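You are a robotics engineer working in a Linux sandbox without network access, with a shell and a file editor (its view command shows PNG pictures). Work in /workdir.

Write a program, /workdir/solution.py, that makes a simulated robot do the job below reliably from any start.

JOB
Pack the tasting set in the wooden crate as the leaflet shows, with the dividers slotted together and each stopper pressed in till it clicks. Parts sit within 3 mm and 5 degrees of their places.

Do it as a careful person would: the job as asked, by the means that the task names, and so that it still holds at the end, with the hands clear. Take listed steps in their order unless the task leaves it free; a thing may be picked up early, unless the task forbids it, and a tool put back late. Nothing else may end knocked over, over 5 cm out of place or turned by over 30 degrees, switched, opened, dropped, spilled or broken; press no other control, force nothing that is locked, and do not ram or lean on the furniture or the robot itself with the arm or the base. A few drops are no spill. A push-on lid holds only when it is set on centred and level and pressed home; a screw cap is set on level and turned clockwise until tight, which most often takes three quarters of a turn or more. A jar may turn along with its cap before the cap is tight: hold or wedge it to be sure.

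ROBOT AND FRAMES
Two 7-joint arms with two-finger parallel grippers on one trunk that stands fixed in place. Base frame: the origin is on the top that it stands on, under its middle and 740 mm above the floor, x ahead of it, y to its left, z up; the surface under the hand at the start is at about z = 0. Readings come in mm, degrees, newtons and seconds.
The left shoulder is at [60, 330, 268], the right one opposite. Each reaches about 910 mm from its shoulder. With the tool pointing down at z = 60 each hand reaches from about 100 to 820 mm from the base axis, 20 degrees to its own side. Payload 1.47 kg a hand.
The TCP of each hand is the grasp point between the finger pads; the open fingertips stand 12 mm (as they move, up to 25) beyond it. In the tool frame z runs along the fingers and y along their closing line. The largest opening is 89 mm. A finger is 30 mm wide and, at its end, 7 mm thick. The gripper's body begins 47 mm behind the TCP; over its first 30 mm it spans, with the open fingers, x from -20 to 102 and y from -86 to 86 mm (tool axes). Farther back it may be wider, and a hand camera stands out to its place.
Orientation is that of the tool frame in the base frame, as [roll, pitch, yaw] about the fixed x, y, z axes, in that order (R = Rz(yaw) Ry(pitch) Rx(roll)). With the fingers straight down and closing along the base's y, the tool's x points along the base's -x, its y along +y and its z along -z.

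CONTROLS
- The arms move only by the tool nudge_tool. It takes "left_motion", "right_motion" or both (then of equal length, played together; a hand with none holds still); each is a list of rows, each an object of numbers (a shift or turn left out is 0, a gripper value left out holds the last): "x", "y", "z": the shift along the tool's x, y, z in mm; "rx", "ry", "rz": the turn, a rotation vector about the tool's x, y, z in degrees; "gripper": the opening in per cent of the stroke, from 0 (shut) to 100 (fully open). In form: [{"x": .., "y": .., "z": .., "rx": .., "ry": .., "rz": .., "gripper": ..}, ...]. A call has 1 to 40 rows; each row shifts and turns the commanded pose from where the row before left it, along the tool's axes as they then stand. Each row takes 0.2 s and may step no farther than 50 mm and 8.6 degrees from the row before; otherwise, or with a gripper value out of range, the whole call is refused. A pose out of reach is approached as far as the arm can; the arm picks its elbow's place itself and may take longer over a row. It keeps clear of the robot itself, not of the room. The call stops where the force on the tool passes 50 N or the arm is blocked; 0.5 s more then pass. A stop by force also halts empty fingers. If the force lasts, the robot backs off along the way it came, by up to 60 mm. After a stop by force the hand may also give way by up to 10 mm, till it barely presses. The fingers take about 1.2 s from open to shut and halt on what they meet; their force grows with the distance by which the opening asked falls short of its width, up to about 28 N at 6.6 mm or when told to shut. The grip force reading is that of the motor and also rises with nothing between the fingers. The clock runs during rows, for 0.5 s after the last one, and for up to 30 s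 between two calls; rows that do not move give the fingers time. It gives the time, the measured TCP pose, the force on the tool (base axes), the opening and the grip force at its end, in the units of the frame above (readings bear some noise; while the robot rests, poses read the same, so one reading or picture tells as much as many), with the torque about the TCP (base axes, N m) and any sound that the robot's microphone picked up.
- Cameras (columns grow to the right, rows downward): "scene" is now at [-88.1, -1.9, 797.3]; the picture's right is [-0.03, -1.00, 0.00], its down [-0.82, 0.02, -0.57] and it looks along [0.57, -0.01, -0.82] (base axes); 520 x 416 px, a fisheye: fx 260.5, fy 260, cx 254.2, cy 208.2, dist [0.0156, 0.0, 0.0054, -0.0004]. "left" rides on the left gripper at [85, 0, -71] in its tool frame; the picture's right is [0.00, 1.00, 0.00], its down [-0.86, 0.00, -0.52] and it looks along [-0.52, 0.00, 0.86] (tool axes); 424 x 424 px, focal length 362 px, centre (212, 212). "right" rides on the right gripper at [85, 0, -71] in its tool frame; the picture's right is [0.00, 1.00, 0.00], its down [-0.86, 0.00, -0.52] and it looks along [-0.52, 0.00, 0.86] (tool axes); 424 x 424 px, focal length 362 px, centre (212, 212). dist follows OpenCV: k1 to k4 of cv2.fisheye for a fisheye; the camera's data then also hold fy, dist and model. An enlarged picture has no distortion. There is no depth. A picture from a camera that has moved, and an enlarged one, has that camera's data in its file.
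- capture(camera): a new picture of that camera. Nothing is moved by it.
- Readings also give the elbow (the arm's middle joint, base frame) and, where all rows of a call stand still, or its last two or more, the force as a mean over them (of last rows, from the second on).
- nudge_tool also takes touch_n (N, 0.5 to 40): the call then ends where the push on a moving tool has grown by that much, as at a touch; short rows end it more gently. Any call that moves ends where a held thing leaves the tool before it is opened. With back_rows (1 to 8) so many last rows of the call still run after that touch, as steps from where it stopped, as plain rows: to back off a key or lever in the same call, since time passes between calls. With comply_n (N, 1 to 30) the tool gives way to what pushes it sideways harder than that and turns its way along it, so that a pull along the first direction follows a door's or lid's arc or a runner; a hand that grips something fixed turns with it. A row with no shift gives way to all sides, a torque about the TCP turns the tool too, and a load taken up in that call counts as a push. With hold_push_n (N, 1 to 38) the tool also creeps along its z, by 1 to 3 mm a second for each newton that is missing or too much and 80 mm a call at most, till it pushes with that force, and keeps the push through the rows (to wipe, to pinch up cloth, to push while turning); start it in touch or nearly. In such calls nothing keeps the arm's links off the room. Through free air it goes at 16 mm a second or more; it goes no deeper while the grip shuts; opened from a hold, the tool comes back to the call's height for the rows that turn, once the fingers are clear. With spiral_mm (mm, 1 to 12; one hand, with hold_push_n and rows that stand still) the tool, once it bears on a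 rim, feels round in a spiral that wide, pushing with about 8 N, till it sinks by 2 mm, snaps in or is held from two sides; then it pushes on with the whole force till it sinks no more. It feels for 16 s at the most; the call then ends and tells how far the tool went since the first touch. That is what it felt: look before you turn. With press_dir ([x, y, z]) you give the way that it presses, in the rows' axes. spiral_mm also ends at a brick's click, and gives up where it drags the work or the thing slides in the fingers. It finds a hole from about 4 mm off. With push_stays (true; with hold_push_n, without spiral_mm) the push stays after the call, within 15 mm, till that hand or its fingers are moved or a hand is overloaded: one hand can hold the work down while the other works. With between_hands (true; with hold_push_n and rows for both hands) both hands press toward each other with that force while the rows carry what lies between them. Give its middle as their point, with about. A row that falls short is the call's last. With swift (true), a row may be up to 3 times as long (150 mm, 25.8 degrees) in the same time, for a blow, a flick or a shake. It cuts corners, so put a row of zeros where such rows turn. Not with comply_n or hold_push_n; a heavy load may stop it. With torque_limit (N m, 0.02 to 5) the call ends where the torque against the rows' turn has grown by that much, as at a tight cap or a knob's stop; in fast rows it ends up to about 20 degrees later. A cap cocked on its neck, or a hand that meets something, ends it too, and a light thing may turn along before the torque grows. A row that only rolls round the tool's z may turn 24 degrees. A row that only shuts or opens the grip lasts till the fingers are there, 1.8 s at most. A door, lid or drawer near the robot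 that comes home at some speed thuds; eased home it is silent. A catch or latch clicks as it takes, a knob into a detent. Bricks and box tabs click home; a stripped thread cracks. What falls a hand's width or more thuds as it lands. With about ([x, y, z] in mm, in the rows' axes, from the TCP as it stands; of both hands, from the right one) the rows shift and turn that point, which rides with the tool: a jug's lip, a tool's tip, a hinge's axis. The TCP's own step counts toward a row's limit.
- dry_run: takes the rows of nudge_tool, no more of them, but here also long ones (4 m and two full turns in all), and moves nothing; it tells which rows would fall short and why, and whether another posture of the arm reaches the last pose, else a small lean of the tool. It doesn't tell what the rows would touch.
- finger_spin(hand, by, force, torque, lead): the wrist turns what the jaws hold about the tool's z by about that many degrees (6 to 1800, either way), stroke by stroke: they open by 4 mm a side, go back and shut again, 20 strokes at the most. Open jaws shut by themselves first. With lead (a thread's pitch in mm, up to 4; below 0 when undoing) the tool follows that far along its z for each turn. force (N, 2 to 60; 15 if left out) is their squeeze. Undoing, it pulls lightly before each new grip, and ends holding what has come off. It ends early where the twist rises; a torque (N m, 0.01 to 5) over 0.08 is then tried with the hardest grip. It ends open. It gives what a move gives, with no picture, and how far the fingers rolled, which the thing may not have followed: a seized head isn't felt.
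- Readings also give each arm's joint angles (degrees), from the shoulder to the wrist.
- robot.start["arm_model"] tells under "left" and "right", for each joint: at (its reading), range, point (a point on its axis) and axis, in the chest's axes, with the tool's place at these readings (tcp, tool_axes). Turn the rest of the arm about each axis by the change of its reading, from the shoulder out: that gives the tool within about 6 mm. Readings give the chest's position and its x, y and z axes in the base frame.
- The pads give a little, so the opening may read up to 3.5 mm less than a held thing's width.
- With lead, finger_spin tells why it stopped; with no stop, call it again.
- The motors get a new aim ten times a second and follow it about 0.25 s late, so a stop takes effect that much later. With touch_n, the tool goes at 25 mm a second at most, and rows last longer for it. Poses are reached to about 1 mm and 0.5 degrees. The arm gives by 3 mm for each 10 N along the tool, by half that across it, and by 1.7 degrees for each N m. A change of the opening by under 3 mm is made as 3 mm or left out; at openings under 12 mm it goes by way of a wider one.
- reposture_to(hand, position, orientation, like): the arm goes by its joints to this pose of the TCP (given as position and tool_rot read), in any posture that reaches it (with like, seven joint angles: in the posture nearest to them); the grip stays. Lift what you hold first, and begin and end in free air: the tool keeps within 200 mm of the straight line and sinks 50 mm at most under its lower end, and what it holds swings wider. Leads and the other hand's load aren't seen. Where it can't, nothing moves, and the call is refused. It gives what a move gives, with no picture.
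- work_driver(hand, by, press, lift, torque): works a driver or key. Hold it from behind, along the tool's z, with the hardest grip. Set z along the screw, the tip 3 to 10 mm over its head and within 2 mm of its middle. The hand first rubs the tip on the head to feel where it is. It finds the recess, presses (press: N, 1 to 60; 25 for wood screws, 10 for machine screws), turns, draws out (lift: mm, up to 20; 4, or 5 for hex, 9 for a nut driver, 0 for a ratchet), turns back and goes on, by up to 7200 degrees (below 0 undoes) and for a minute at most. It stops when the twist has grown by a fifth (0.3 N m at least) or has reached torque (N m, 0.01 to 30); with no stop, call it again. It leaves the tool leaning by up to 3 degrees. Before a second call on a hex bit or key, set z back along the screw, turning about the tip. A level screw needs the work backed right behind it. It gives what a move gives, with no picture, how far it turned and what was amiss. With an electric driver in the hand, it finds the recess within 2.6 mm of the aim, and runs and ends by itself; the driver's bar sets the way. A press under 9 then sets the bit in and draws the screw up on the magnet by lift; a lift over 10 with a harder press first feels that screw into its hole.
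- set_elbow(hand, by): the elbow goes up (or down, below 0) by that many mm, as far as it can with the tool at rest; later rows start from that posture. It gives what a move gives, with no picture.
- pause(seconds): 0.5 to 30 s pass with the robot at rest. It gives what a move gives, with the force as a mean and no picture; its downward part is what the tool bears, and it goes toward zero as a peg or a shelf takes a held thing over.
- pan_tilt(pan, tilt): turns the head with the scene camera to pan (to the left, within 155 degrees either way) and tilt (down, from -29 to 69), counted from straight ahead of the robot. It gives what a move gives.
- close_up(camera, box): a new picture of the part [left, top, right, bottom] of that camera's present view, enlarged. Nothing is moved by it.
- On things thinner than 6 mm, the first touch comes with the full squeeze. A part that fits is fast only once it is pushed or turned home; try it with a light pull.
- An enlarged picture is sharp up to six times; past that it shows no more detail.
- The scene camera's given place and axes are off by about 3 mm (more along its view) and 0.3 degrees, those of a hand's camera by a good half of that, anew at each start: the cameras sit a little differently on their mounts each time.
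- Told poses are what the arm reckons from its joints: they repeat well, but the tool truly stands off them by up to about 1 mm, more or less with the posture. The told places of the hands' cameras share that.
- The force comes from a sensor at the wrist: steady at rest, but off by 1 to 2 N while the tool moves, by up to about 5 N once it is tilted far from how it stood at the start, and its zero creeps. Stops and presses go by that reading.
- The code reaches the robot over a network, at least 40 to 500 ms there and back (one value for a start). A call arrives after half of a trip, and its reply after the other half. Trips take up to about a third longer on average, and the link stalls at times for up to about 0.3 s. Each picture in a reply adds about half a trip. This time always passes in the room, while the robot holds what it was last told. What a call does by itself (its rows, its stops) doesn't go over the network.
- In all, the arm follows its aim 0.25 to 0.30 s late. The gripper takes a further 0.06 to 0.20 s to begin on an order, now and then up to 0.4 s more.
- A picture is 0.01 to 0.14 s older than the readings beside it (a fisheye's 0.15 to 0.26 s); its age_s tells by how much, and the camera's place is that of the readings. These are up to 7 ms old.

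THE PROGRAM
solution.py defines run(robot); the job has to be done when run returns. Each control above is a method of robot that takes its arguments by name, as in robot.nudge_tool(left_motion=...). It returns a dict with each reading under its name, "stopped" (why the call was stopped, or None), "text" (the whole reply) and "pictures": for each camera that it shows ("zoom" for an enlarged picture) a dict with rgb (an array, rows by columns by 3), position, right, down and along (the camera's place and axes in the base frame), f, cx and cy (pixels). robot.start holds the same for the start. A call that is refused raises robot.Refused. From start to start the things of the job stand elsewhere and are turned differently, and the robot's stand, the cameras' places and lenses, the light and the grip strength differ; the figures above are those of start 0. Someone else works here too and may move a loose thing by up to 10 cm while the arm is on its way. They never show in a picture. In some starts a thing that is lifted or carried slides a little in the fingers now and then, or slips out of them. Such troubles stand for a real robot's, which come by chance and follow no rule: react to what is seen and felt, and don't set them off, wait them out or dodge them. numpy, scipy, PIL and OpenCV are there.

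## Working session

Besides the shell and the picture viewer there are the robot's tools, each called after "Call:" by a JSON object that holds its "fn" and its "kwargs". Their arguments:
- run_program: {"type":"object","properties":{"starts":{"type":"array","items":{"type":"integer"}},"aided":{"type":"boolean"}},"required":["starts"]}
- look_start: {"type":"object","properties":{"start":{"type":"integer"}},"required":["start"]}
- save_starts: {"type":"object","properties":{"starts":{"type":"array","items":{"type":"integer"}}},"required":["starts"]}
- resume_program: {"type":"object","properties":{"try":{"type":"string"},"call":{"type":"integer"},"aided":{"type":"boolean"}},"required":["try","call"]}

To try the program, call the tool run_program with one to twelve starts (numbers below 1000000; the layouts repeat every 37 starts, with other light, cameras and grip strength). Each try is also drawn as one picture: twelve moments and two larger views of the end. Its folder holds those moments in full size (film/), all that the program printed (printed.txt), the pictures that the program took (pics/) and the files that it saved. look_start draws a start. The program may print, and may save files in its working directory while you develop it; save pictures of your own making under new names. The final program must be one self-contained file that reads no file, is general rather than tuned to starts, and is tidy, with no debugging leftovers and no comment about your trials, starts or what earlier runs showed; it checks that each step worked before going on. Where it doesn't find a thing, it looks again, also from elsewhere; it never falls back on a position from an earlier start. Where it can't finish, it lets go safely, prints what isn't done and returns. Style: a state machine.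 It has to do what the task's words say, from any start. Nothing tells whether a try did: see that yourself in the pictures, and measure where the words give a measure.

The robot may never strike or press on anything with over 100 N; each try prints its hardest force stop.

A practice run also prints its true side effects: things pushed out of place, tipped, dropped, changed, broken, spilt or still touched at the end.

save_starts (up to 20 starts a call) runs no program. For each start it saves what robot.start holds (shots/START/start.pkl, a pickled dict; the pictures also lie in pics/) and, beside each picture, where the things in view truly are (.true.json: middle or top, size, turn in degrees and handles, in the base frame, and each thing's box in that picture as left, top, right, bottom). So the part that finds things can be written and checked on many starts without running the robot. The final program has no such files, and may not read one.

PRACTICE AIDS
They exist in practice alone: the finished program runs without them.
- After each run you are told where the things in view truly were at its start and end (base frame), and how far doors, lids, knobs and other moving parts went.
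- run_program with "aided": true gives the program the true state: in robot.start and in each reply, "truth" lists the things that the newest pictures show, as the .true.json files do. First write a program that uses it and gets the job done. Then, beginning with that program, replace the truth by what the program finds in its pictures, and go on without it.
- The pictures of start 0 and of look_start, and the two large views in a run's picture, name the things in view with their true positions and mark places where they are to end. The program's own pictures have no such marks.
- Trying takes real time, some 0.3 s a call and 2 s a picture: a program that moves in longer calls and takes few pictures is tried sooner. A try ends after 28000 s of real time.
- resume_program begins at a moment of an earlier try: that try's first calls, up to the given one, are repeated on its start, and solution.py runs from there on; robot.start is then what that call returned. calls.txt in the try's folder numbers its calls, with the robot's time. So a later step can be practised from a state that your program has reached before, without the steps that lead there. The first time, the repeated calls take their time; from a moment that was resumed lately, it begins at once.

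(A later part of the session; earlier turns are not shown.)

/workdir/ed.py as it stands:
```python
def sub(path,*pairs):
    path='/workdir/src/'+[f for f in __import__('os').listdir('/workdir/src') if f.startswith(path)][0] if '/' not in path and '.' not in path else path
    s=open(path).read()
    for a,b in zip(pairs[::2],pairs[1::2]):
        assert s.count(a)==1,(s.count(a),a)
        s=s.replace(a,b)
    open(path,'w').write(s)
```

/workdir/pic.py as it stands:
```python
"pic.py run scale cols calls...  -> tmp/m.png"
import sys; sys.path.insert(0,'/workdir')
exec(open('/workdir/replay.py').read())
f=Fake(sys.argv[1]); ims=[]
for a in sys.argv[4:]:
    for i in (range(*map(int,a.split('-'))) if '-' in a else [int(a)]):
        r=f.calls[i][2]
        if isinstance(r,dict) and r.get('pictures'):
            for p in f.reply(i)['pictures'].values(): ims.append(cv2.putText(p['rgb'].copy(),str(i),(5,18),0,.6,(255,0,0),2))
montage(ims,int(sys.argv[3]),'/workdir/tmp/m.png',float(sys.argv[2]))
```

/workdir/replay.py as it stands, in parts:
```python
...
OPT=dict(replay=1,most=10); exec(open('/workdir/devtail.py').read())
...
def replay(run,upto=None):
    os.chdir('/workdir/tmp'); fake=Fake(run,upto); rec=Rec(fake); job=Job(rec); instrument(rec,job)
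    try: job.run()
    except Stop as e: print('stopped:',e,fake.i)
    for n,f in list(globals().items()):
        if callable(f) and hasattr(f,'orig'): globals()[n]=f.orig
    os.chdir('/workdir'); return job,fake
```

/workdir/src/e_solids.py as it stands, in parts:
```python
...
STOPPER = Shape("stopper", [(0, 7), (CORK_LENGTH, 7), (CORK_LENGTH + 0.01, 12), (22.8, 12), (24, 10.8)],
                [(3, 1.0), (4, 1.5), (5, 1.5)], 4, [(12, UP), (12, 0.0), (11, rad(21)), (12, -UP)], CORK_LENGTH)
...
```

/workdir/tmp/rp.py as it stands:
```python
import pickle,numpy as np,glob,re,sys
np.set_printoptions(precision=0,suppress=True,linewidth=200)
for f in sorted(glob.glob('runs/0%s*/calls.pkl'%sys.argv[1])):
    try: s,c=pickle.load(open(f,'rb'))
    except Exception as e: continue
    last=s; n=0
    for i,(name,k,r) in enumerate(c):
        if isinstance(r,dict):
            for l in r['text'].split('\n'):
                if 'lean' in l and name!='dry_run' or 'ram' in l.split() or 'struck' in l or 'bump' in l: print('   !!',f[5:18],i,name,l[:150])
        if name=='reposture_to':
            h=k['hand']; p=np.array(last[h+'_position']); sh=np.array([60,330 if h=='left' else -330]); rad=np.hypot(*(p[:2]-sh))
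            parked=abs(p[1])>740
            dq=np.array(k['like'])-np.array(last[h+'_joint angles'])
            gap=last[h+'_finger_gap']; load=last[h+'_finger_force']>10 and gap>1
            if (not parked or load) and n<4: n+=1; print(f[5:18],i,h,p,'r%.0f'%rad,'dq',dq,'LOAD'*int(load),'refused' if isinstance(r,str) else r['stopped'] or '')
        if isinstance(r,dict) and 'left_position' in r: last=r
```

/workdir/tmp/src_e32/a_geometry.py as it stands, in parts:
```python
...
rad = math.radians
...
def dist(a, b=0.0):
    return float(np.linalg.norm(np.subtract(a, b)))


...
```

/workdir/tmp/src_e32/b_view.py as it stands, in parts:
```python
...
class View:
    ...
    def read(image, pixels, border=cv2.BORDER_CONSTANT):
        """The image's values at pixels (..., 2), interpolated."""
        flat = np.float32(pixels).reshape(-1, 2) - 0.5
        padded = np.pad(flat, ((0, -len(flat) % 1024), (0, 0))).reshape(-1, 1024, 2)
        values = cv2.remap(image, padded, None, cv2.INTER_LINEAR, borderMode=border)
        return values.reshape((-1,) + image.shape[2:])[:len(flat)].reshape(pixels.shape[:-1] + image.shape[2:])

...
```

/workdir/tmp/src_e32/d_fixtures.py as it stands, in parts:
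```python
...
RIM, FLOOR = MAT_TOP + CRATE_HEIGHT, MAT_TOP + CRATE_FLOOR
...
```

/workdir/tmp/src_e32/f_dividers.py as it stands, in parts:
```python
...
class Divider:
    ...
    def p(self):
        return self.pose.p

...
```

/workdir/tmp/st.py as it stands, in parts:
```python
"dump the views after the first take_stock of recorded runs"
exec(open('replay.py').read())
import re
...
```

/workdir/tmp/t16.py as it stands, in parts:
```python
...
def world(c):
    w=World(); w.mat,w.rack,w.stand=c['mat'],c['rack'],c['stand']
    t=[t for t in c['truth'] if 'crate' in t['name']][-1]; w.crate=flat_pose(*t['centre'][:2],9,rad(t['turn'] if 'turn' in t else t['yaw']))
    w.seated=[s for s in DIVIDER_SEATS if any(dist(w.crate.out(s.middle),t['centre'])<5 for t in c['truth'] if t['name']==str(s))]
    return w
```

Call:
{"fn": "run_program", "kwargs": {"starts": [185,172,187,190,186,191,192,193], "aided": true}}

```text
start 185: the program ran to its end; ended at 2143 s after 1328 calls; force stops 0; side effects: none; picture: runs/041_start185/film.png
truly, at the start (base frame, mm): wooden crate middle [315.0, 130.0, 35.0], turned -90.0 degrees; long divider middle [355.0, 398.0, 32.0], turned -90.0 degrees; long divider middle [395.0, 398.0, 32.0], turned -90.0 degrees; short divider middle [235.0, 390.0, 32.0], turned -90.0 degrees; short divider middle [275.0, 390.0, 32.0], turned -90.0 degrees; short divider middle [315.0, 390.0, 32.0], turned -90.0 degrees; blue bottle middle [309.0, -264.0, 57.0], turned 121.0 degrees; blue shot glass middle [180.0, -100.0, 39.0], turned -58.0 degrees; blue shot glass middle [272.0, -108.0, 39.0], turned -18.0 degrees; blue shot glass middle [363.0, -172.0, 39.0], turned -92.0 degrees; green bottle middle [383.0, -264.0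, 57.0], turned -152.0 degrees; green shot glass middle [77.0, -59.0, 30.0], turned 83.0 degrees; green shot glass middle [314.0, -35.0, 39.0], turned 107.0 degrees; green shot glass middle [394.0, -106.0, 39.0], turned 90.0 degrees; orange bottle middle [232.0, -249.0, 57.0], turned -92.0 degrees; orange shot glass middle [394.0, -42.0, 39.0], turned 90.0 degrees
truly, at the end (base frame, mm): wooden crate middle [315.0, 131.0, 35.0], turned -90.0 degrees; long divider middle [344.0, 131.0, 38.0], turned -90.0 degrees; long divider middle [287.0, 131.0, 38.0], turned -90.0 degrees; short divider middle [315.0, 188.0, 38.0], turned -180.0 degrees; short divider middle [315.0, 130.0, 38.0], turned -180.0 degrees; short divider middle [316.0, 74.0, 38.0], turned -180.0 degrees; blue bottle middle [372.0, 217.0, 63.0], turned 117.0 degrees; blue shot glass middle [372.0, 103.0, 45.0], turned -163.0 degrees; blue shot glass middle [372.0, 159.0, 45.0], turned -18.0 degrees; blue shot glass middle [372.0, 45.0, 45.0], turned -163.0 degrees; green bottle middle [315.0, 217.0, 63.0], turned -152.0 degrees; green shot glass middle [315.0, 45.0, 45.0], turned 88.0 degrees; green shot glass middle [315.0, 159.0, 45.0], turned 153.0 degrees; green shot glass middle [315.0, 102.0, 45.0], turned 105.0 degrees; orange bottle middle [257.0, 217.0, 63.0], turned -86.0 degrees; orange shot glass middle [258.0, 160.0, 45.0], turned 59.0 degrees
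Trouble in state take: stopped in row 5 (left hand): the held thing left the tool; the commanded pose is now the measured one
Trouble in state take: stopped in row 5 (left hand): the held thing left the tool; the commanded pose is now the measured one
Trouble in state take: stopped in row 5 (left hand): the held thing left the tool; the commanded pose is now the measured one
Trouble in state take: the fingers didn't get hold of the blue glass
The tasting set is packed.
calls 1328 clock 2142.5 cpu 127

start 172: the program ran to its end; ended at 1738 s after 1019 calls; force stops 0; side effects: none; picture: runs/041_start172/film.png
truly, at the start (base frame, mm): wooden crate middle [315.0, 80.0, 35.0], turned -90.0 degrees; long divider middle [355.0, 348.0, 32.0], turned -90.0 degrees; long divider middle [395.0, 348.0, 32.0], turned -90.0 degrees; short divider middle [235.0, 340.0, 32.0], turned -90.0 degrees; short divider middle [275.0, 340.0, 32.0], turned -90.0 degrees; short divider middle [315.0, 340.0, 32.0], turned -90.0 degrees; blue bottle middle [325.0, -309.0, 57.0], turned -29.0 degrees; blue shot glass middle [99.0, -104.0, 30.0], turned 65.0 degrees; blue shot glass middle [247.0, -131.0, 39.0], turned 71.0 degrees; blue shot glass middle [521.0, -199.0, 20.0], turned -109.0 degrees; green bottle middle [434.0, -295.0, 57.0], turned 158.0 degrees; green shot glass middle [198.0, -203.0, 39.0], turned 110.0 degrees; green shot glass middle [307.0, -92.0, 39.0], turned 90.0 degrees; green shot glass middle [394.0, -156.0, 39.0], turned 90.0 degrees; orange bottle middle [220.0, -284.0, 57.0], turned 90.0 degrees; orange shot glass middle [416.0, -85.0, 39.0], turned -19.0 degrees
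truly, at the end (base frame, mm): wooden crate middle [316.0, 81.0, 35.0], turned -90.0 degrees; long divider middle [345.0, 80.0, 38.0], turned -90.0 degrees; long divider middle [288.0, 80.0, 38.0], turned -90.0 degrees; short divider middle [316.0, 136.0, 38.0], turned -180.0 degrees; short divider middle [317.0, 79.0, 38.0], turned -180.0 degrees; short divider middle [317.0, 23.0, 38.0], turned 180.0 degrees; blue bottle middle [373.0, 166.0, 63.0], turned -29.0 degrees; blue shot glass middle [373.0, 51.0, 45.0], turned 80.0 degrees; blue shot glass middle [372.0, 108.0, 45.0], turned 24.0 degrees; blue shot glass middle [373.0, -7.0, 45.0], turned -108.0 degrees; green bottle middle [316.0, 167.0, 63.0], turned 157.0 degrees; green shot glass middle [316.0, -6.0, 45.0], turned 125.0 degrees; green shot glass middle [315.0, 108.0, 45.0], turned 150.0 degrees; green shot glass middle [315.0, 50.0, 45.0], turned 105.0 degrees; orange bottle middle [260.0, 167.0, 63.0], turned 90.0 degrees; orange shot glass middle [259.0, 109.0, 45.0], turned -34.0 degrees
Trouble in state take: the fingers met something on their way to the blue glass
The tasting set is packed.
calls 1019 clock 1738.1 cpu 66

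start 187: the program ran to its end; ended at 2162 s after 1261 calls; force stops 0; side effects: none; picture: runs/041_start187/film.png
truly, at the start (base frame, mm): wooden crate middle [315.0, 30.0, 35.0], turned -90.0 degrees; long divider middle [355.0, 298.0, 32.0], turned -90.0 degrees; long divider middle [395.0, 298.0, 32.0], turned -90.0 degrees; short divider middle [235.0, 290.0, 32.0], turned -90.0 degrees; short divider middle [275.0, 290.0, 32.0], turned -90.0 degrees; short divider middle [315.0, 290.0, 32.0], turned -90.0 degrees; blue bottle middle [291.0, -308.0, 57.0], turned -136.0 degrees; blue shot glass middle [220.0, -142.0, 39.0], turned 90.0 degrees; blue shot glass middle [504.0, -337.0, 20.0], turned -116.0 degrees; blue shot glass middle [394.0, -270.0, 39.0], turned 90.0 degrees; green bottle middle [394.0, -334.0, 57.0], turned 90.0 degrees; green shot glass middle [163.0, -207.0, 39.0], turned 4.0 degrees; green shot glass middle [283.0, -136.0, 39.0], turned 23.0 degrees; green shot glass middle [394.0, -206.0, 39.0], turned 90.0 degrees; orange bottle middle [189.0, -345.0, 57.0], turned -116.0 degrees; orange shot glass middle [394.0, -142.0, 39.0], turned 90.0 degrees
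truly, at the end (base frame, mm): wooden crate middle [316.0, 31.0, 35.0], turned -90.0 degrees; long divider middle [345.0, 31.0, 38.0], turned -90.0 degrees; long divider middle [289.0, 31.0, 38.0], turned -90.0 degrees; short divider middle [317.0, 87.0, 38.0], turned 180.0 degrees; short divider middle [317.0, 31.0, 38.0], turned 0.0 degrees; short divider middle [317.0, -26.0, 38.0], turned 180.0 degrees; blue bottle middle [373.0, 117.0, 63.0], turned -136.0 degrees; blue shot glass middle [375.0, 60.0, 45.0], turned 90.0 degrees; blue shot glass middle [373.0, -55.0, 45.0], turned 176.0 degrees; blue shot glass middle [374.0, 1.0, 45.0], turned 135.0 degrees; green bottle middle [318.0, 117.0, 63.0], turned 91.0 degrees; green shot glass middle [317.0, -55.0, 45.0], turned 7.0 degrees; green shot glass middle [316.0, 59.0, 45.0], turned 40.0 degrees; green shot glass middle [317.0, 2.0, 45.0], turned 180.0 degrees; orange bottle middle [261.0, 117.0, 63.0], turned -116.0 degrees; orange shot glass middle [260.0, 60.0, 45.0], turned 90.0 degrees
Trouble in state carry: stopped in row 16 (left hand): the held thing left the tool; the commanded pose is now the measured one
Trouble in state take: stopped in row 5 (right hand): the held thing left the tool; the commanded pose is now the measured one
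Trouble in state take: stopped in row 5 (right hand): the held thing left the tool; the commanded pose is now the measured one
The tasting set is packed.
calls 1261 clock 2161.7 cpu 109

start 190: the program ran to its end; ended at 2190 s after 1476 calls; force stops 0; side effects: none; picture: runs/041_start190/film.png
truly, at the start (base frame, mm): wooden crate middle [365.0, 130.0, 35.0], turned -90.0 degrees; long divider middle [405.0, 398.0, 32.0], turned -90.0 degrees; long divider middle [445.0, 398.0, 32.0], turned -90.0 degrees; short divider middle [285.0, 390.0, 32.0], turned -90.0 degrees; short divider middle [325.0, 390.0, 32.0], turned -90.0 degrees; short divider middle [365.0, 390.0, 32.0], turned -90.0 degrees; blue bottle middle [357.0, -234.0, 57.0], turned 90.0 degrees; blue shot glass middle [270.0, -42.0, 39.0], turned 90.0 degrees; blue shot glass middle [357.0, -106.0, 39.0], turned 90.0 degrees; blue shot glass middle [444.0, -170.0, 39.0], turned 90.0 degrees; green bottle middle [570.0, -252.0, 22.0], turned 87.0 degrees; green shot glass middle [110.0, -215.0, 30.0], turned -9.0 degrees; green shot glass middle [357.0, -42.0, 39.0], turned 90.0 degrees; green shot glass middle [444.0, -106.0, 39.0], turned 90.0 degrees; orange bottle middle [294.0, -187.0, 57.0], turned -67.0 degrees; orange shot glass middle [444.0, -42.0, 39.0], turned 90.0 degrees
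truly, at the end (base frame, mm): wooden crate middle [367.0, 131.0, 35.0], turned -90.0 degrees; long divider middle [396.0, 132.0, 38.0], turned -90.0 degrees; long divider middle [339.0, 132.0, 38.0], turned -90.0 degrees; short divider middle [367.0, 189.0, 38.0], turned 180.0 degrees; short divider middle [368.0, 132.0, 38.0], turned 180.0 degrees; short divider middle [368.0, 75.0, 38.0], turned 180.0 degrees; blue bottle middle [425.0, 217.0, 63.0], turned 90.0 degrees; blue shot glass middle [424.0, 159.0, 45.0], turned 90.0 degrees; blue shot glass middle [424.0, 103.0, 45.0], turned 105.0 degrees; blue shot glass middle [424.0, 46.0, 45.0], turned 105.0 degrees; green bottle middle [368.0, 218.0, 63.0], turned 39.0 degrees; green shot glass middle [366.0, 46.0, 45.0], turned 5.0 degrees; green shot glass middle [368.0, 161.0, 45.0], turned 76.0 degrees; green shot glass middle [366.0, 103.0, 45.0], turned 75.0 degrees; orange bottle middle [310.0, 218.0, 63.0], turned -68.0 degrees; orange shot glass middle [311.0, 159.0, 45.0], turned -165.0 degrees
Trouble in state seat_stopper: the stopper doesn't go in
Trouble in state seat_stopper: the stopper doesn't go in
Trouble in state seat_stopper: the stopper doesn't go in
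Trouble in state seat_stopper: the stopper doesn't go in
Not done: stopper of the green bottle not clicked in
calls 1476 clock 2190.3 cpu 93

start 186: the program ran to its end; ended at 1517 s after 971 calls; force stops 0; side effects: none; picture: runs/041_start186/film.png
truly, at the start (base frame, mm): wooden crate middle [365.0, 30.0, 35.0], turned -90.0 degrees; long divider middle [405.0, 298.0, 32.0], turned -90.0 degrees; long divider middle [445.0, 298.0, 32.0], turned -90.0 degrees; short divider middle [285.0, 290.0, 32.0], turned -90.0 degrees; short divider middle [325.0, 290.0, 32.0], turned -90.0 degrees; short divider middle [365.0, 290.0, 32.0], turned -90.0 degrees; blue bottle middle [383.0, -352.0, 57.0], turned 43.0 degrees; blue shot glass middle [149.0, -160.0, 30.0], turned -1.0 degrees; blue shot glass middle [559.0, -239.0, 20.0], turned -92.0 degrees; blue shot glass middle [444.0, -270.0, 39.0], turned 90.0 degrees; green bottle middle [472.0, -354.0, 57.0], turned -92.0 degrees; green shot glass middle [207.0, -241.0, 39.0], turned -169.0 degrees; green shot glass middle [357.0, -142.0, 39.0], turned 90.0 degrees; green shot glass middle [444.0, -206.0, 39.0], turned 90.0 degrees; orange bottle middle [274.0, -311.0, 57.0], turned -42.0 degrees; orange shot glass middle [444.0, -142.0, 39.0], turned 90.0 degrees
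truly, at the end (base frame, mm): wooden crate middle [367.0, 30.0, 35.0], turned -90.0 degrees; long divider middle [396.0, 29.0, 38.0], turned -90.0 degrees; long divider middle [339.0, 29.0, 38.0], turned -90.0 degrees; short divider middle [368.0, 86.0, 38.0], turned -180.0 degrees; short divider middle [367.0, 29.0, 38.0], turned -180.0 degrees; short divider middle [368.0, -28.0, 38.0], turned -180.0 degrees; blue bottle middle [424.0, 117.0, 63.0], turned 44.0 degrees; blue shot glass middle [425.0, 59.0, 45.0], turned 29.0 degrees; blue shot glass middle [424.0, -57.0, 45.0], turned 35.0 degrees; blue shot glass middle [423.0, 0.0, 45.0], turned 15.0 degrees; green bottle middle [368.0, 116.0, 63.0], turned -92.0 degrees; green shot glass middle [367.0, -58.0, 45.0], turned -65.0 degrees; green shot glass middle [367.0, 58.0, 45.0], turned 150.0 degrees; green shot glass middle [367.0, 0.0, 45.0], turned 150.0 degrees; orange bottle middle [311.0, 116.0, 63.0], turned -42.0 degrees; orange shot glass middle [311.0, 57.0, 45.0], turned 75.0 degrees
The tasting set is packed.
calls 971 clock 1517.1 cpu 70

start 191: the program ran to its end; ended at 1903 s after 1028 calls; force stops 0; side effects: none; picture: runs/041_start191/film.png
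truly, at the start (base frame, mm): wooden crate middle [315.0, 130.0, 35.0], turned -90.0 degrees; long divider middle [355.0, 398.0, 32.0], turned -90.0 degrees; long divider middle [395.0, 398.0, 32.0], turned -90.0 degrees; short divider middle [235.0, 390.0, 32.0], turned -90.0 degrees; short divider middle [275.0, 390.0, 32.0], turned -90.0 degrees; short divider middle [315.0, 390.0, 32.0], turned -90.0 degrees; blue bottle middle [307.0, -234.0, 57.0], turned 90.0 degrees; blue shot glass middle [85.0, -54.0, 30.0], turned -177.0 degrees; blue shot glass middle [307.0, -106.0, 39.0], turned 90.0 degrees; blue shot glass middle [504.0, -194.0, 19.0], turned 98.0 degrees; green bottle middle [378.0, -204.0, 57.0], turned -76.0 degrees; green shot glass middle [89.0, -205.0, 30.0], turned -88.0 degrees; green shot glass middle [307.0, -42.0, 39.0], turned 90.0 degrees; green shot glass middle [394.0, -106.0, 39.0], turned 90.0 degrees; orange bottle middle [229.0, -332.0, 22.0], turned 170.0 degrees; orange shot glass middle [394.0, -42.0, 39.0], turned 90.0 degrees
truly, at the end (base frame, mm): wooden crate middle [315.0, 131.0, 35.0], turned -90.0 degrees; long divider middle [344.0, 130.0, 38.0], turned -90.0 degrees; long divider middle [287.0, 130.0, 38.0], turned -90.0 degrees; short divider middle [316.0, 188.0, 38.0], turned -180.0 degrees; short divider middle [316.0, 130.0, 38.0], turned -180.0 degrees; short divider middle [316.0, 73.0, 38.0], turned 180.0 degrees; blue bottle middle [373.0, 217.0, 63.0], turned 91.0 degrees; blue shot glass middle [373.0, 102.0, 45.0], turned -162.0 degrees; blue shot glass middle [372.0, 159.0, 45.0], turned 90.0 degrees; blue shot glass middle [372.0, 45.0, 45.0], turned 169.0 degrees; green bottle middle [316.0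, 217.0, 63.0], turned -76.0 degrees; green shot glass middle [315.0, 44.0, 45.0], turned -73.0 degrees; green shot glass middle [315.0, 158.0, 45.0], turned 131.0 degrees; green shot glass middle [315.0, 102.0, 45.0], turned 90.0 degrees; orange bottle middle [259.0, 217.0, 63.0], turned 57.0 degrees; orange shot glass middle [259.0, 159.0, 45.0], turned 45.0 degrees
Trouble in state take: the green glass isn't seen where it was
The tasting set is packed.
calls 1028 clock 1903.1 cpu 73

start 192: the program ran to its end; ended at 2034 s after 1300 calls; force stops 0; side effects: none; picture: runs/041_start192/film.png
truly, at the start (base frame, mm): wooden crate middle [365.0, 130.0, 35.0], turned -90.0 degrees; long divider middle [405.0, 398.0, 32.0], turned -90.0 degrees; long divider middle [445.0, 398.0, 32.0], turned -90.0 degrees; short divider middle [285.0, 390.0, 32.0], turned -90.0 degrees; short divider middle [325.0, 390.0, 32.0], turned -90.0 degrees; short divider middle [365.0, 390.0, 32.0], turned -90.0 degrees; blue bottle middle [411.0, -350.0, 24.0], turned 172.0 degrees; blue shot glass middle [117.0, -103.0, 30.0], turned 41.0 degrees; blue shot glass middle [357.0, -106.0, 39.0], turned 90.0 degrees; blue shot glass middle [444.0, -170.0, 39.0], turned 90.0 degrees; green bottle middle [494.0, -254.0, 57.0], turned -121.0 degrees; green shot glass middle [260.0, -188.0, 39.0], turned -90.0 degrees; green shot glass middle [357.0, -42.0, 39.0], turned 90.0 degrees; green shot glass middle [560.0, -143.0, 20.0], turned 89.0 degrees; orange bottle middle [206.0, -340.0, 22.0], turned 175.0 degrees; orange shot glass middle [444.0, -42.0, 39.0], turned 90.0 degrees
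truly, at the end (base frame, mm): wooden crate middle [366.0, 131.0, 35.0], turned -90.0 degrees; long divider middle [395.0, 129.0, 38.0], turned -90.0 degrees; long divider middle [338.0, 130.0, 38.0], turned -90.0 degrees; short divider middle [367.0, 187.0, 38.0], turned 180.0 degrees; short divider middle [367.0, 129.0, 38.0], turned -180.0 degrees; short divider middle [367.0, 72.0, 38.0], turned 180.0 degrees; blue bottle middle [424.0, 216.0, 63.0], turned 123.0 degrees; blue shot glass middle [425.0, 44.0, 45.0], turned 42.0 degrees; blue shot glass middle [424.0, 158.0, 45.0], turned 90.0 degrees; blue shot glass middle [424.0, 101.0, 45.0], turned 90.0 degrees; green bottle middle [367.0, 216.0, 63.0], turned -121.0 degrees; green shot glass middle [367.0, 101.0, 45.0], turned -75.0 degrees; green shot glass middle [367.0, 158.0, 45.0], turned 91.0 degrees; green shot glass middle [366.0, 43.0, 45.0], turned -12.0 degrees; orange bottle middle [310.0, 215.0, 63.0], turned -4.0 degrees; orange shot glass middle [309.0, 158.0, 45.0], turned 135.0 degrees
Trouble in state take: the fingers didn't get hold of the green glass
The tasting set is packed.
calls 1300 clock 2033.6 cpu 125

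start 193: the program ran to its end; ended at 1668 s after 1110 calls; force stops 0; side effects: none; picture: runs/041_start193/film.png
truly, at the start (base frame, mm): wooden crate middle [365.0, 80.0, 35.0], turned -90.0 degrees; long divider middle [405.0, 348.0, 32.0], turned -90.0 degrees; long divider middle [445.0, 348.0, 32.0], turned -90.0 degrees; short divider middle [285.0, 340.0, 32.0], turned -90.0 degrees; short divider middle [325.0, 340.0, 32.0], turned -90.0 degrees; short divider middle [365.0, 340.0, 32.0], turned -90.0 degrees; blue bottle middle [357.0, -284.0, 57.0], turned 90.0 degrees; blue shot glass middle [270.0, -92.0, 39.0], turned 90.0 degrees; blue shot glass middle [357.0, -156.0, 39.0], turned 90.0 degrees; blue shot glass middle [444.0, -244.0, 39.0], turned 158.0 degrees; green bottle middle [463.0, -379.0, 22.0], turned 6.0 degrees; green shot glass middle [98.0, -209.0, 30.0], turned -80.0 degrees; green shot glass middle [357.0, -92.0, 39.0], turned 90.0 degrees; green shot glass middle [475.0, -157.0, 39.0], turned 134.0 degrees; orange bottle middle [277.0, -157.0, 57.0], turned 82.0 degrees; orange shot glass middle [444.0, -92.0, 39.0], turned 90.0 degrees
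truly, at the end (base frame, mm): wooden crate middle [365.0, 81.0, 35.0], turned -90.0 degrees; long divider middle [393.0, 80.0, 38.0], turned -90.0 degrees; long divider middle [336.0, 80.0, 38.0], turned -90.0 degrees; short divider middle [364.0, 138.0, 38.0], turned 180.0 degrees; short divider middle [364.0, 80.0, 38.0], turned 180.0 degrees; short divider middle [364.0, 23.0, 38.0], turned 180.0 degrees; blue bottle middle [422.0, 166.0, 63.0], turned 90.0 degrees; blue shot glass middle [421.0, 108.0, 45.0], turned 90.0 degrees; blue shot glass middle [421.0, 51.0, 45.0], turned 90.0 degrees; blue shot glass middle [421.0, -6.0, 45.0], turned 170.0 degrees; green bottle middle [365.0, 166.0, 63.0], turned 38.0 degrees; green shot glass middle [365.0, -5.0, 45.0], turned -65.0 degrees; green shot glass middle [364.0, 109.0, 45.0], turned 132.0 degrees; green shot glass middle [365.0, 51.0, 45.0], turned 134.0 degrees; orange bottle middle [308.0, 167.0, 63.0], turned 82.0 degrees; orange shot glass middle [308.0, 109.0, 45.0], turned 165.0 degrees
Trouble in state take: stopped in row 5 (right hand): the held thing left the tool; the commanded pose is now the measured one
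Trouble in state take: stopped in row 5 (right hand): the held thing left the tool; the commanded pose is now the measured one
The tasting set is packed.
calls 1110 clock 1668.0 cpu 95
```

```bash
cd /workdir; grep -n "stopper\|TROUBLE\|FAKED\|lower\|askew" runs/041_start190/log.txt | sed -n '/FAKED/,$p' | grep -v "STATE seat_stopper\|STATE press_st" | awk -F: '$1>190' | cut -c1-200 | head -90
```

```text
200:574/962   plan stopper [220.   31.4  15.3] ax [0.07, 0.03, 1.0] right b0 w24 c0/4/0 lean 4/0 way [0. 0. 1.] to stopper [366.8 218.  120. ] ax [0.0, 0.0, 1.0]
202:581/971   fit track stopper [219.5  31.3  15.3] ax [0.07, 0.03, 1.0] moved [-0.5 -0.1  0. ] 0deg q0.65 
209:602/1000   lower 5.5 xy [0.6 1.4] F [-0.1, 0.1, 1.0]
216:615/1017   lower 12.5 xy [0.3 0.9] F [0.0, 0.1, 1.5]
217:615/1017 STATE find_askew cpu 43
225:642/1056   plan stopper [156.2  30.1  12. ] ax [0.0, 0.0, 1.0] right b-15 w24 c6/5/11 lean 15/15 way [0. 0. 1.] to stopper [368.3 217.3 120. ] ax [0.0, 0.0, 1.0]
227:649/1066   fit track stopper [155.7  28.5  12. ] ax [0.0, 0.0, 1.0] moved [-0.5 -1.6  0. ] 0deg q0.67 
234:668/1093   lower 35.9 xy [0.4 0.4] F [-0.2, 0.2, 1.6]
240:679/1105   lower 36.0 xy [0.5 0.1] F [-0.7, 0.3, 1.3]
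246:691/1117   lower 36.0 xy [0.3 0.5] F [0.0, -0.3, 1.6]
252:703/1129   lower 35.8 xy [0.5 0.7] F [-0.3, 0.0, 1.6]
258:713/1140   lower 36.0 xy [-0.3  0.6] F [-0.4, 0.2, 1.5]
264:723/1150   lower 35.9 xy [ 0.2 -0.2] F [0.2, 0.1, 1.2]
265:725/1152 TROUBLE seat_stopper the stopper doesn't go in
268:734/1171   lower 0.2 xy [0.2 0.2] F [-0.1, 0.0, 1.0]
270:737/1175   plan stopper [ 560. -205.   12.] ax [0.0, 0.0, 1.0] right b-15 w24 c6/1/8 lean 15/15 way [0. 0. 1.] to stopper [368.1 217.4 120. ] ax [0.0, 0.0, 1.0]
272:743/1180   fit track stopper [ 559.5 -204.8   12. ] ax [0.0, 0.0, 1.0] moved [-0.5  0.2  0. ] 0deg q0.63 
279:761/1207   lower 35.4 xy [ 0.5 -0.2] F [-0.5, 0.1, 1.6]
285:772/1219   lower 35.5 xy [-0.   0.4] F [-0.2, -0.2, 1.7]
291:785/1232   lower 35.6 xy [-0.7 -0.1] F [-0.4, 0.5, 1.7]
297:796/1243   lower 35.5 xy [0.2 0.2] F [-0.5, 0.1, 1.9]
303:806/1254   lower 35.4 xy [-0.2  0.6] F [-0.5, -0.2, 1.9]
309:817/1265   lower 35.6 xy [ 0.4 -0.2] F [-0.2, 0.1, 1.5]
310:819/1268 TROUBLE seat_stopper the stopper doesn't go in
313:828/1286   lower -0.0 xy [-0.  -0.2] F [-0.6, 0.0, 1.5]
315:831/1291   plan stopper [ 560. -205.   12.] ax [0.0, 0.0, 1.0] right b-15 w24 c6/1/8 lean 15/15 way [0. 0. 1.] to stopper [368.5 217.6 120. ] ax [0.0, 0.0, 1.0]
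317:837/1295   fit track stopper [ 560.4 -205.3   12. ] ax [0.0, 0.0, 1.0] moved [ 0.4 -0.3  0. ] 0deg q0.63 
324:852/1319   lower 35.6 xy [-0.1  0.4] F [-0.3, 0.2, 1.9]
330:863/1330   lower 35.6 xy [0.2 0.5] F [-0.3, 0.1, 2.1]
336:873/1340   lower 35.5 xy [-0.2 -0.2] F [-0.2, 0.4, 1.7]
342:883/1350   lower 35.8 xy [0.8 0.7] F [-0.5, 0.5, 1.9]
348:896/1364   lower 35.5 xy [0.2 0.3] F [-0.1, 0.0, 2.1]
354:908/1377   lower 35.7 xy [-0.1  0.5] F [-0.2, 0.3, 1.5]
355:910/1379 TROUBLE seat_stopper the stopper doesn't go in
358:919/1398   lower -0.0 xy [-0.1  0.1] F [-0.1, 0.4, 1.2]
360:922/1402   plan stopper [ 560. -205.   12.] ax [0.0, 0.0, 1.0] right b-15 w24 c6/1/8 lean 15/15 way [0. 0. 1.] to stopper [367.9 217.2 120. ] ax [0.0, 0.0, 1.0]
362:928/1406   fit track stopper [ 560.3 -204.8   12. ] ax [0.0, 0.0, 1.0] moved [0.3 0.2 0. ] 0deg q0.63 
369:946/1434   lower 35.7 xy [ 0.9 -0. ] F [-0.2, 0.5, 1.8]
374:958/1446   lower 35.7 xy [0.3 0.6] F [-0.6, 0.3, 1.5]
379:968/1456   lower 35.9 xy [-0.1 -0.2] F [-0.3, 0.6, 1.6]
384:979/1467   lower 35.6 xy [0.6 0.4] F [-0.5, 0.0, 1.8]
389:989/1478   lower 35.5 xy [0.3 0.3] F [-0.6, 0.4, 1.6]
394:1001/1490   lower 35.6 xy [0.4 0.8] F [-0.3, 0.2, 1.3]
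395:1005/1495 TROUBLE seat_stopper the stopper doesn't go in
398:1014/1513   lower 0.1 xy [ 0.1 -0.4] F [-0.6, 0.5, 1.2]
400:1017/1518   plan stopper [ 560. -205.   12.] ax [0.0, 0.0, 1.0] right b0 w24 c0/3/4 lean 0/0 way [0. 0. 1.] to stopper [310.9 219.  120. ] ax [0.0, 0.0, 1.0]
402:1024/1523   fit track stopper [ 560.6 -205.4   12. ] ax [0.0, 0.0, 1.0] moved [ 0.6 -0.4  0. ] 0deg q0.61 
408:1042/1552   lower 0.3 xy [-0.1  0.8] F [-0.3, 0.3, 1.6]
414:1057/1572   lower 2.1 xy [-0.5  0.7] F [-0.3, 0.4, 1.5]
435:1095/1622   lower 0.1 xy [1.  0.5] F [-0.3, 0.4, 1.1]
446:1123/1659   lower 0.3 xy [1.1 0.3] F [-0.2, -0.3, 0.8]
458:1151/1697   lower 0.3 xy [0.9 0. ] F [0.0, 0.4, 0.8]
470:1181/1736   lower 0.1 xy [0.2 0.5] F [-0.1, 0.3, 1.2]
481:1209/1771   lower 0.2 xy [-0.3  0.5] F [-0.2, 0.0, 1.4]
494:1241/1811   lower 0.3 xy [ 0.4 -0. ] F [-0.4, 0.2, 1.0]
506:1275/1855   lower -0.1 xy [-0.2 -0.1] F [-0.4, 0.0, 1.1]
516:1306/1900   lower 0.0 xy [1.2 0. ] F [-0.5, 0.5, 1.5]
526:1334/1936   lower -0.2 xy [-0.   0.4] F [-0.3, 0.1, 1.0]
536:1362/1979   lower -1.5 xy [-0.4  0.2] F [-0.5, -0.3, 1.7]
548:1412/2078   lower 1.0 xy [0.5 0.1] F [0.7, 0.7, 0.1]
558:1447/2138   lower 0.1 xy [-0.5  1. ] F [-0.5, -0.3, 1.3]
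```

```bash
cd /workdir; sed -n 216,226p runs/041_start190/log.txt | cut -c1-200; python3 pic.py 041_start190 1 3 615-642
```

```text
615/1017   lower 12.5 xy [0.3 0.9] F [0.0, 0.1, 1.5]
615/1017 STATE find_askew cpu 43
634/1050 STATE choose cpu 44
634/1050 STATE centre cpu 44
634/1050   plan green bottle [366.9 219.1  62.5] ax [0.0, 0.0, 1.0] right b0 w23 c0/3/3 lean 0/0 way [0. 0. 1.] to green bottle [367.  217.1  62.5] ax [0.0, 0.0, 1.0]
642/1056   crate sight_crate [368.8 132.3] -90.2 q0.65 [array([367., 130.])]
642/1056   crate sight_crate [366.5 131.7] -90.5 q0.64 [array([367., 130.])]
642/1056   offset green bottle [-0.2  1. ] q0.34 err [ 1.3  0.3 -0.5] tilt 0
642/1056 STATE choose cpu 44
642/1056   plan stopper [156.2  30.1  12. ] ax [0.0, 0.0, 1.0] right b-15 w24 c6/5/11 lean 15/15 way [0. 0. 1.] to stopper [368.3 217.3 120. ] ax [0.0, 0.0, 1.0]
642/1056 STATE take cpu 47
```

View /workdir/tmp/m.png

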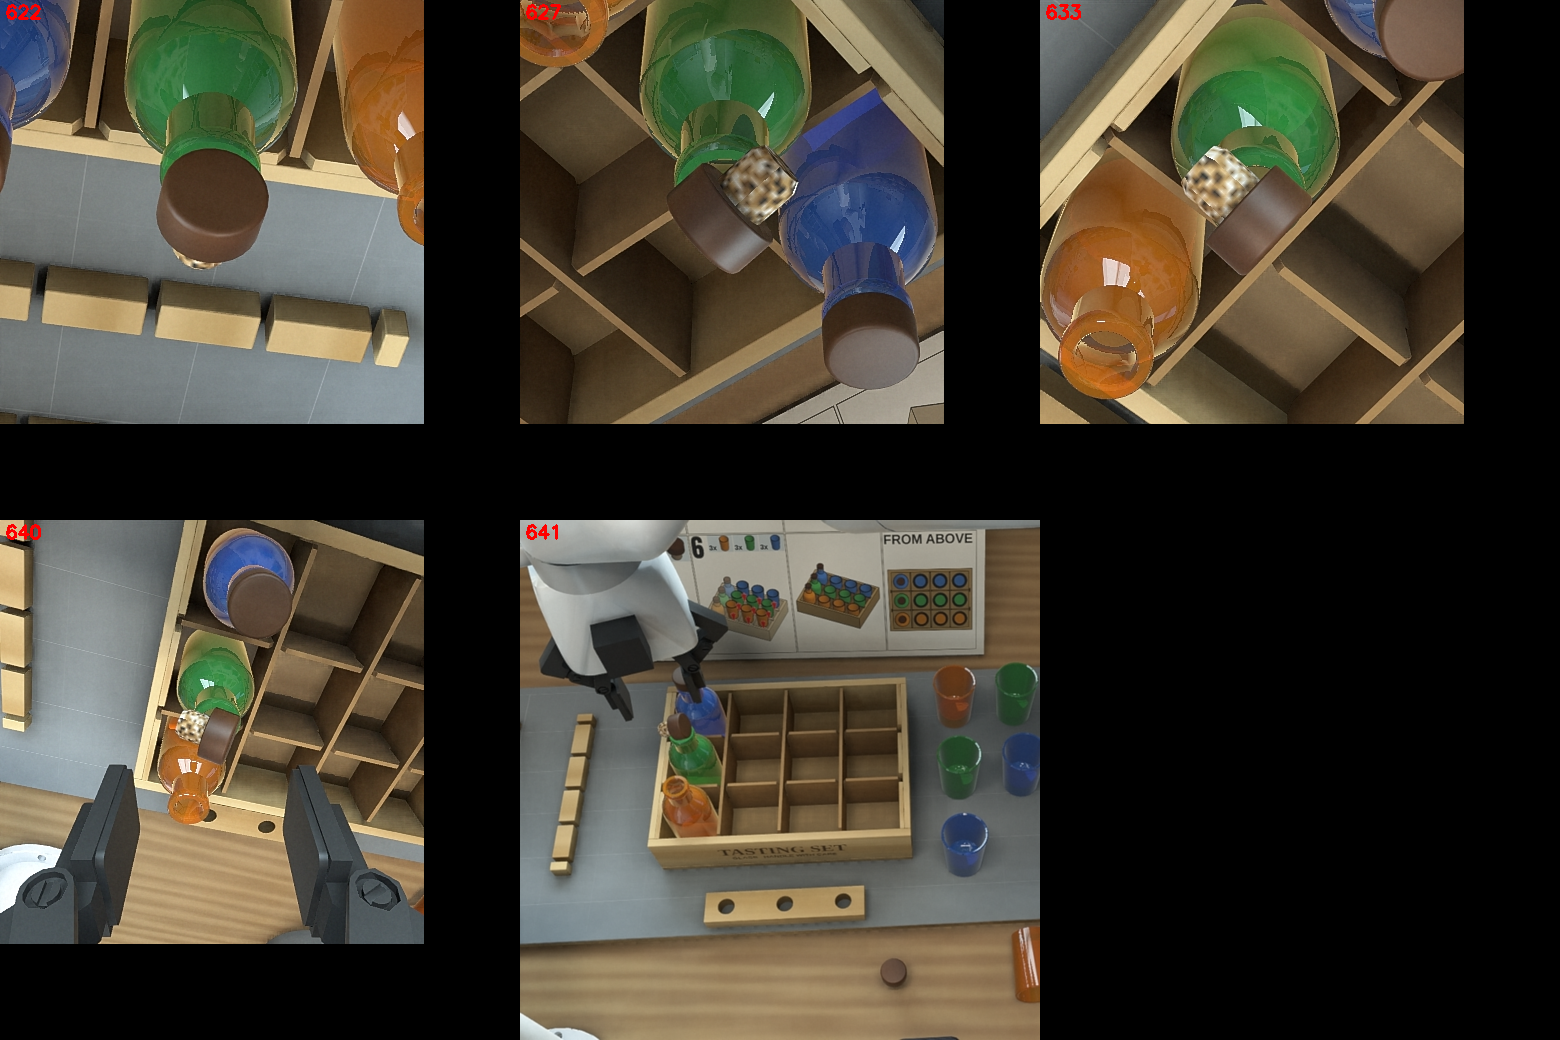

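```bash
cd /workdir; cat > tmp/e35.py <<'E'
from ed import sub
sub('j','''options.sort(key=lambda option: (option[0].tilt > rad(10), dist(option[0].p, world.crate.p)))''',
'''options.sort(key=lambda option: (option[0].p[2] < RIM, option[0].tilt > rad(10), dist(option[0].p, world.crate.p)))''')
E
PYTHONPATH=. python3 tmp/e35.py; cat > tmp/r190.py <<'E'
exec(open('replay.py').read())
OPT['askew']=1
job,fake=replay('041_start190',643)
for s in job.world.loose:
    if s.shape is STOPPER: print(s.p,s.axis.round(2).tolist(),s.fit)
E
python3 tmp/r190.py; tail -4 tmp/log.txt | cut -c1-200
```

```text
stopped: end 643
[156.2  30.1  12. ] [0.0, 0.0, 1.0] 0.47294110375954607
[367.  222.8 119. ] [-0.03, -0.98, 0.2] 0.4872366980888419
642/1056   offset green bottle [-0.2  1. ] q0.34 err [ 1.3  0.3 -0.5] tilt 0
642/1056 STATE choose cpu 42
642/1056   plan stopper [367.  222.8 119. ] ax [-0.03, -0.98, 0.2] right b-45 w24 c1/9/11 lean 34/45 way [0. 0. 1.] to stopper [368.3 217.3 120. ] ax [0.0, 0.0, 1.0]
642/1056 STATE take cpu 42
```

```bash
cd /workdir; cat sm.py | head -30; python3 sm.py 041 170 | cut -c1-170 | head -120; python3 tmp/rp.py 41 | grep -v "r30[01] \|r299 " | cut -c1-160
```

```text
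"sm.py run: summary of each start: troubles, final offsets"
import sys,glob,pickle,re,numpy as np
for d in sorted(glob.glob('/workdir/runs/%s*'%sys.argv[1]),key=lambda d:int(d.split('start')[1])):
    L=open(d+'/log.txt').read().split('\n'); print('==',d[14:],L[-2][:40], {k:sum(('STATE '+k+' ') in l for l in L) for k in('survey','take','carry','centre','set_down','press_stopper')})
    last=None
    for l in L:
        m=re.search(r'lower ([-\d.]+)',l)
        if re.search('TROUBLE|UNSEEN|REFUSED|HELD|Traceback|Error|NO WAY|heard: (?!snap)|plan .* None$',l) or (m and float(m.group(1))>12.5):
            t=re.sub(r' +',' ',l).replace(' ax [0.0, 0.0, 1.0]','')[:int(sys.argv[2]) if len(sys.argv)>2 else 130]
            if t.split(' ',1)[1]!=last: print('  ',t)
            last=t.split(' ',1)[1]
== 041_start172 1019/1738   REPOSTURE right {'survey': 2, 'take': 23, 'carry': 22, 'centre': 0, 'set_down': 2, 'press_stopper': 3}
   306/584 lower 41.6 xy [ 0.4 -0.9] F [-0.4, 0.4, 0.3]
   653/1106 TROUBLE take the fingers met something on their way to the blue glass
== 041_start185 1328/2142   REPOSTURE right {'survey': 5, 'take': 27, 'carry': 21, 'centre': 0, 'set_down': 1, 'press_stopper': 3}
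   165/306 TROUBLE take stopped in row 5 (left hand): the held thing left the tool; the commanded pose is now the measured one
   659/1219 lower 42.7 xy [ 0.6 -0.2] F [-0.5, 0.0, 0.1]
   1155/1866 TROUBLE take the fingers didn't get hold of the blue glass
   1235/1995 NO WAY [ 23.1 -166. 141.2]
   1242/2008 NO WAY [ 16.1 -162.1 139. ]
== 041_start186 971/1517   REPOSTURE right {'survey': 1, 'take': 24, 'carry': 22, 'centre': 0, 'set_down': 2, 'press_stopper': 3}
   254/473 HELD short divider [325.7 287.4 79.5] yaw -90.1 changed 0.2 err [-0.3 -2.6 0. ] tilt 0 gap 2.8
   265/489 lower 42.2 xy [-0.7 -0.4] F [-0.8, 0.4, 0.3]
   305/549 HELD short divider [366.4 -28.4 133.4] yaw -179.9 changed 0.6 err [-2.6 -0.4 -0.1] tilt 0 gap 2.8
   310/558 lower 42.9 xy [-0.8 -0.9] F [-0.3, 0.2, -0.3]
   822/1286 NO WAY [ 207. -241.6 150.2]
== 041_start187 1261/2162   REPOSTURE right {'survey': 4, 'take': 26, 'carry': 23, 'centre': 1, 'set_down': 2, 'press_stopper': 3}
   73/152 NO WAY [157.2 -5.5 177.5]
   74/154 NO WAY [197.3 -53.3 177.5]
   75/156 NO WAY [ 197.3 -115.8 177.5]
   76/158 NO WAY [ 132.6 -121. 196.2]
   77/160 NO WAY [ 95.7 5.4 177.5]
   78/163 NO WAY [ 104.2 -126. 196.2]
   79/165 NO WAY [ 79.3 -57.5 196.2]
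   173/335 TROUBLE carry stopped in row 16 (left hand): the held thing left the tool; the commanded pose is now the measured one
   269/530 HELD long divider [371.2 120.2 122.3] yaw 88.7 changed 0.8 err [ 0.2 7.2 -0.2] tilt 20 gap 2.9
   320/620 lower 41.9 xy [-0.4 -0.8] F [-2.3, -0.4, 1.4]
   368/713 TROUBLE take stopped in row 5 (right hand): the held thing left the tool; the commanded pose is now the measured one
   513/988 lower 42.4 xy [-0. -0.3] F [-0.6, 0.4, 0.3]
   840/1463 TROUBLE take stopped in row 5 (right hand): the held thing left the tool; the commanded pose is now the measured one
== 041_start190 1476/2190   REPOSTURE right {'survey': 1, 'take': 29, 'carry': 49, 'centre': 2, 'set_down': 9, 'press_stopper': 3}
   220/417 lower 40.5 xy [ 0. -0.4] F [-0.2, -0.1, -0.1]
   274/503 lower 41.3 xy [-0.2 -0.8] F [-0.6, 0.2, 0.4]
   668/1093 lower 35.9 xy [0.4 0.4] F [-0.2, 0.2, 1.6]
   679/1105 lower 36.0 xy [0.5 0.1] F [-0.7, 0.3, 1.3]
   691/1117 lower 36.0 xy [0.3 0.5] F [0.0, -0.3, 1.6]
   703/1129 lower 35.8 xy [0.5 0.7] F [-0.3, 0.0, 1.6]
   713/1140 lower 36.0 xy [-0.3 0.6] F [-0.4, 0.2, 1.5]
   723/1150 lower 35.9 xy [ 0.2 -0.2] F [0.2, 0.1, 1.2]
   725/1152 TROUBLE seat_stopper the stopper doesn't go in
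   761/1207 lower 35.4 xy [ 0.5 -0.2] F [-0.5, 0.1, 1.6]
   772/1219 lower 35.5 xy [-0. 0.4] F [-0.2, -0.2, 1.7]
   785/1232 lower 35.6 xy [-0.7 -0.1] F [-0.4, 0.5, 1.7]
   796/1243 lower 35.5 xy [0.2 0.2] F [-0.5, 0.1, 1.9]
   806/1254 lower 35.4 xy [-0.2 0.6] F [-0.5, -0.2, 1.9]
   817/1265 lower 35.6 xy [ 0.4 -0.2] F [-0.2, 0.1, 1.5]
   819/1268 TROUBLE seat_stopper the stopper doesn't go in
   852/1319 lower 35.6 xy [-0.1 0.4] F [-0.3, 0.2, 1.9]
   863/1330 lower 35.6 xy [0.2 0.5] F [-0.3, 0.1, 2.1]
   873/1340 lower 35.5 xy [-0.2 -0.2] F [-0.2, 0.4, 1.7]
   883/1350 lower 35.8 xy [0.8 0.7] F [-0.5, 0.5, 1.9]
   896/1364 lower 35.5 xy [0.2 0.3] F [-0.1, 0.0, 2.1]
   908/1377 lower 35.7 xy [-0.1 0.5] F [-0.2, 0.3, 1.5]
   910/1379 TROUBLE seat_stopper the stopper doesn't go in
   946/1434 lower 35.7 xy [ 0.9 -0. ] F [-0.2, 0.5, 1.8]
   958/1446 lower 35.7 xy [0.3 0.6] F [-0.6, 0.3, 1.5]
   968/1456 lower 35.9 xy [-0.1 -0.2] F [-0.3, 0.6, 1.6]
   979/1467 lower 35.6 xy [0.6 0.4] F [-0.5, 0.0, 1.8]
   989/1478 lower 35.5 xy [0.3 0.3] F [-0.6, 0.4, 1.6]
   1001/1490 lower 35.6 xy [0.4 0.8] F [-0.3, 0.2, 1.3]
   1005/1495 TROUBLE seat_stopper the stopper doesn't go in
== 041_start191 1028/1903   REPOSTURE right {'survey': 2, 'take': 24, 'carry': 23, 'centre': 1, 'set_down': 3, 'press_stopper': 3}
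   648/1251 TROUBLE take the green glass isn't seen where it was
== 041_start192 1294/2018 STATE choose cpu 125 {'survey': 2, 'take': 33, 'carry': 27, 'centre': 1, 'set_down': 7, 'press_stopper': 3}
   278/483 lower 40.9 xy [ 0.3 -0.6] F [0.1, -0.2, 0.0]
   318/540 lower 41.3 xy [-0.1 -0.3] F [-0.5, -0.6, 0.0]
   467/774 NO WAY [ 206. -346.2 100.1]
   506/879 NO WAY [ 206.8 -337.7 103.7]
   523/918 REFUSED reposture_to it found no way there; nothing moved
   828/1329 TROUBLE take the fingers didn't get hold of the green glass
   1198/1859 NO WAY [ 286. -137.3 109.7]
== 041_start193 1110/1668   REPOSTURE right {'survey': 3, 'take': 28, 'carry': 23, 'centre': 0, 'set_down': 3, 'press_stopper': 3}
   419/692 HELD green bottle [ 463.2 -375.7 80.8] ax [0.1, -0.99, -0.02] changed 11.3 err [ 0.2 3.3 -10.2] tilt 90 gap 43.2
   424/702 HELD green bottle [ 515.1 -370.4 118.2] ax [0.01, -0.0, 1.0] changed 11.3 err [ 0.1 -10.4 -2.8] tilt 1 gap 43.2
   631/969 TROUBLE take stopped in row 5 (right hand): the held thing left the tool; the commanded pose is now the measured one
   1000/1461 NO WAY [ 106.7 -126.6 103.5]
   1010/1488 NO WAY [ 133.4 -126.3 100. ]
041_start187/ 72 right [ 20. -85. 290.] r248 dq [13.  1. -9. -0. -6.  1.  8.]  
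041_start193/ 999 right [364.  -5. 290.] r445 dq [ 19.   0. -18.  -0.  -2.  -0.   2.]  
```

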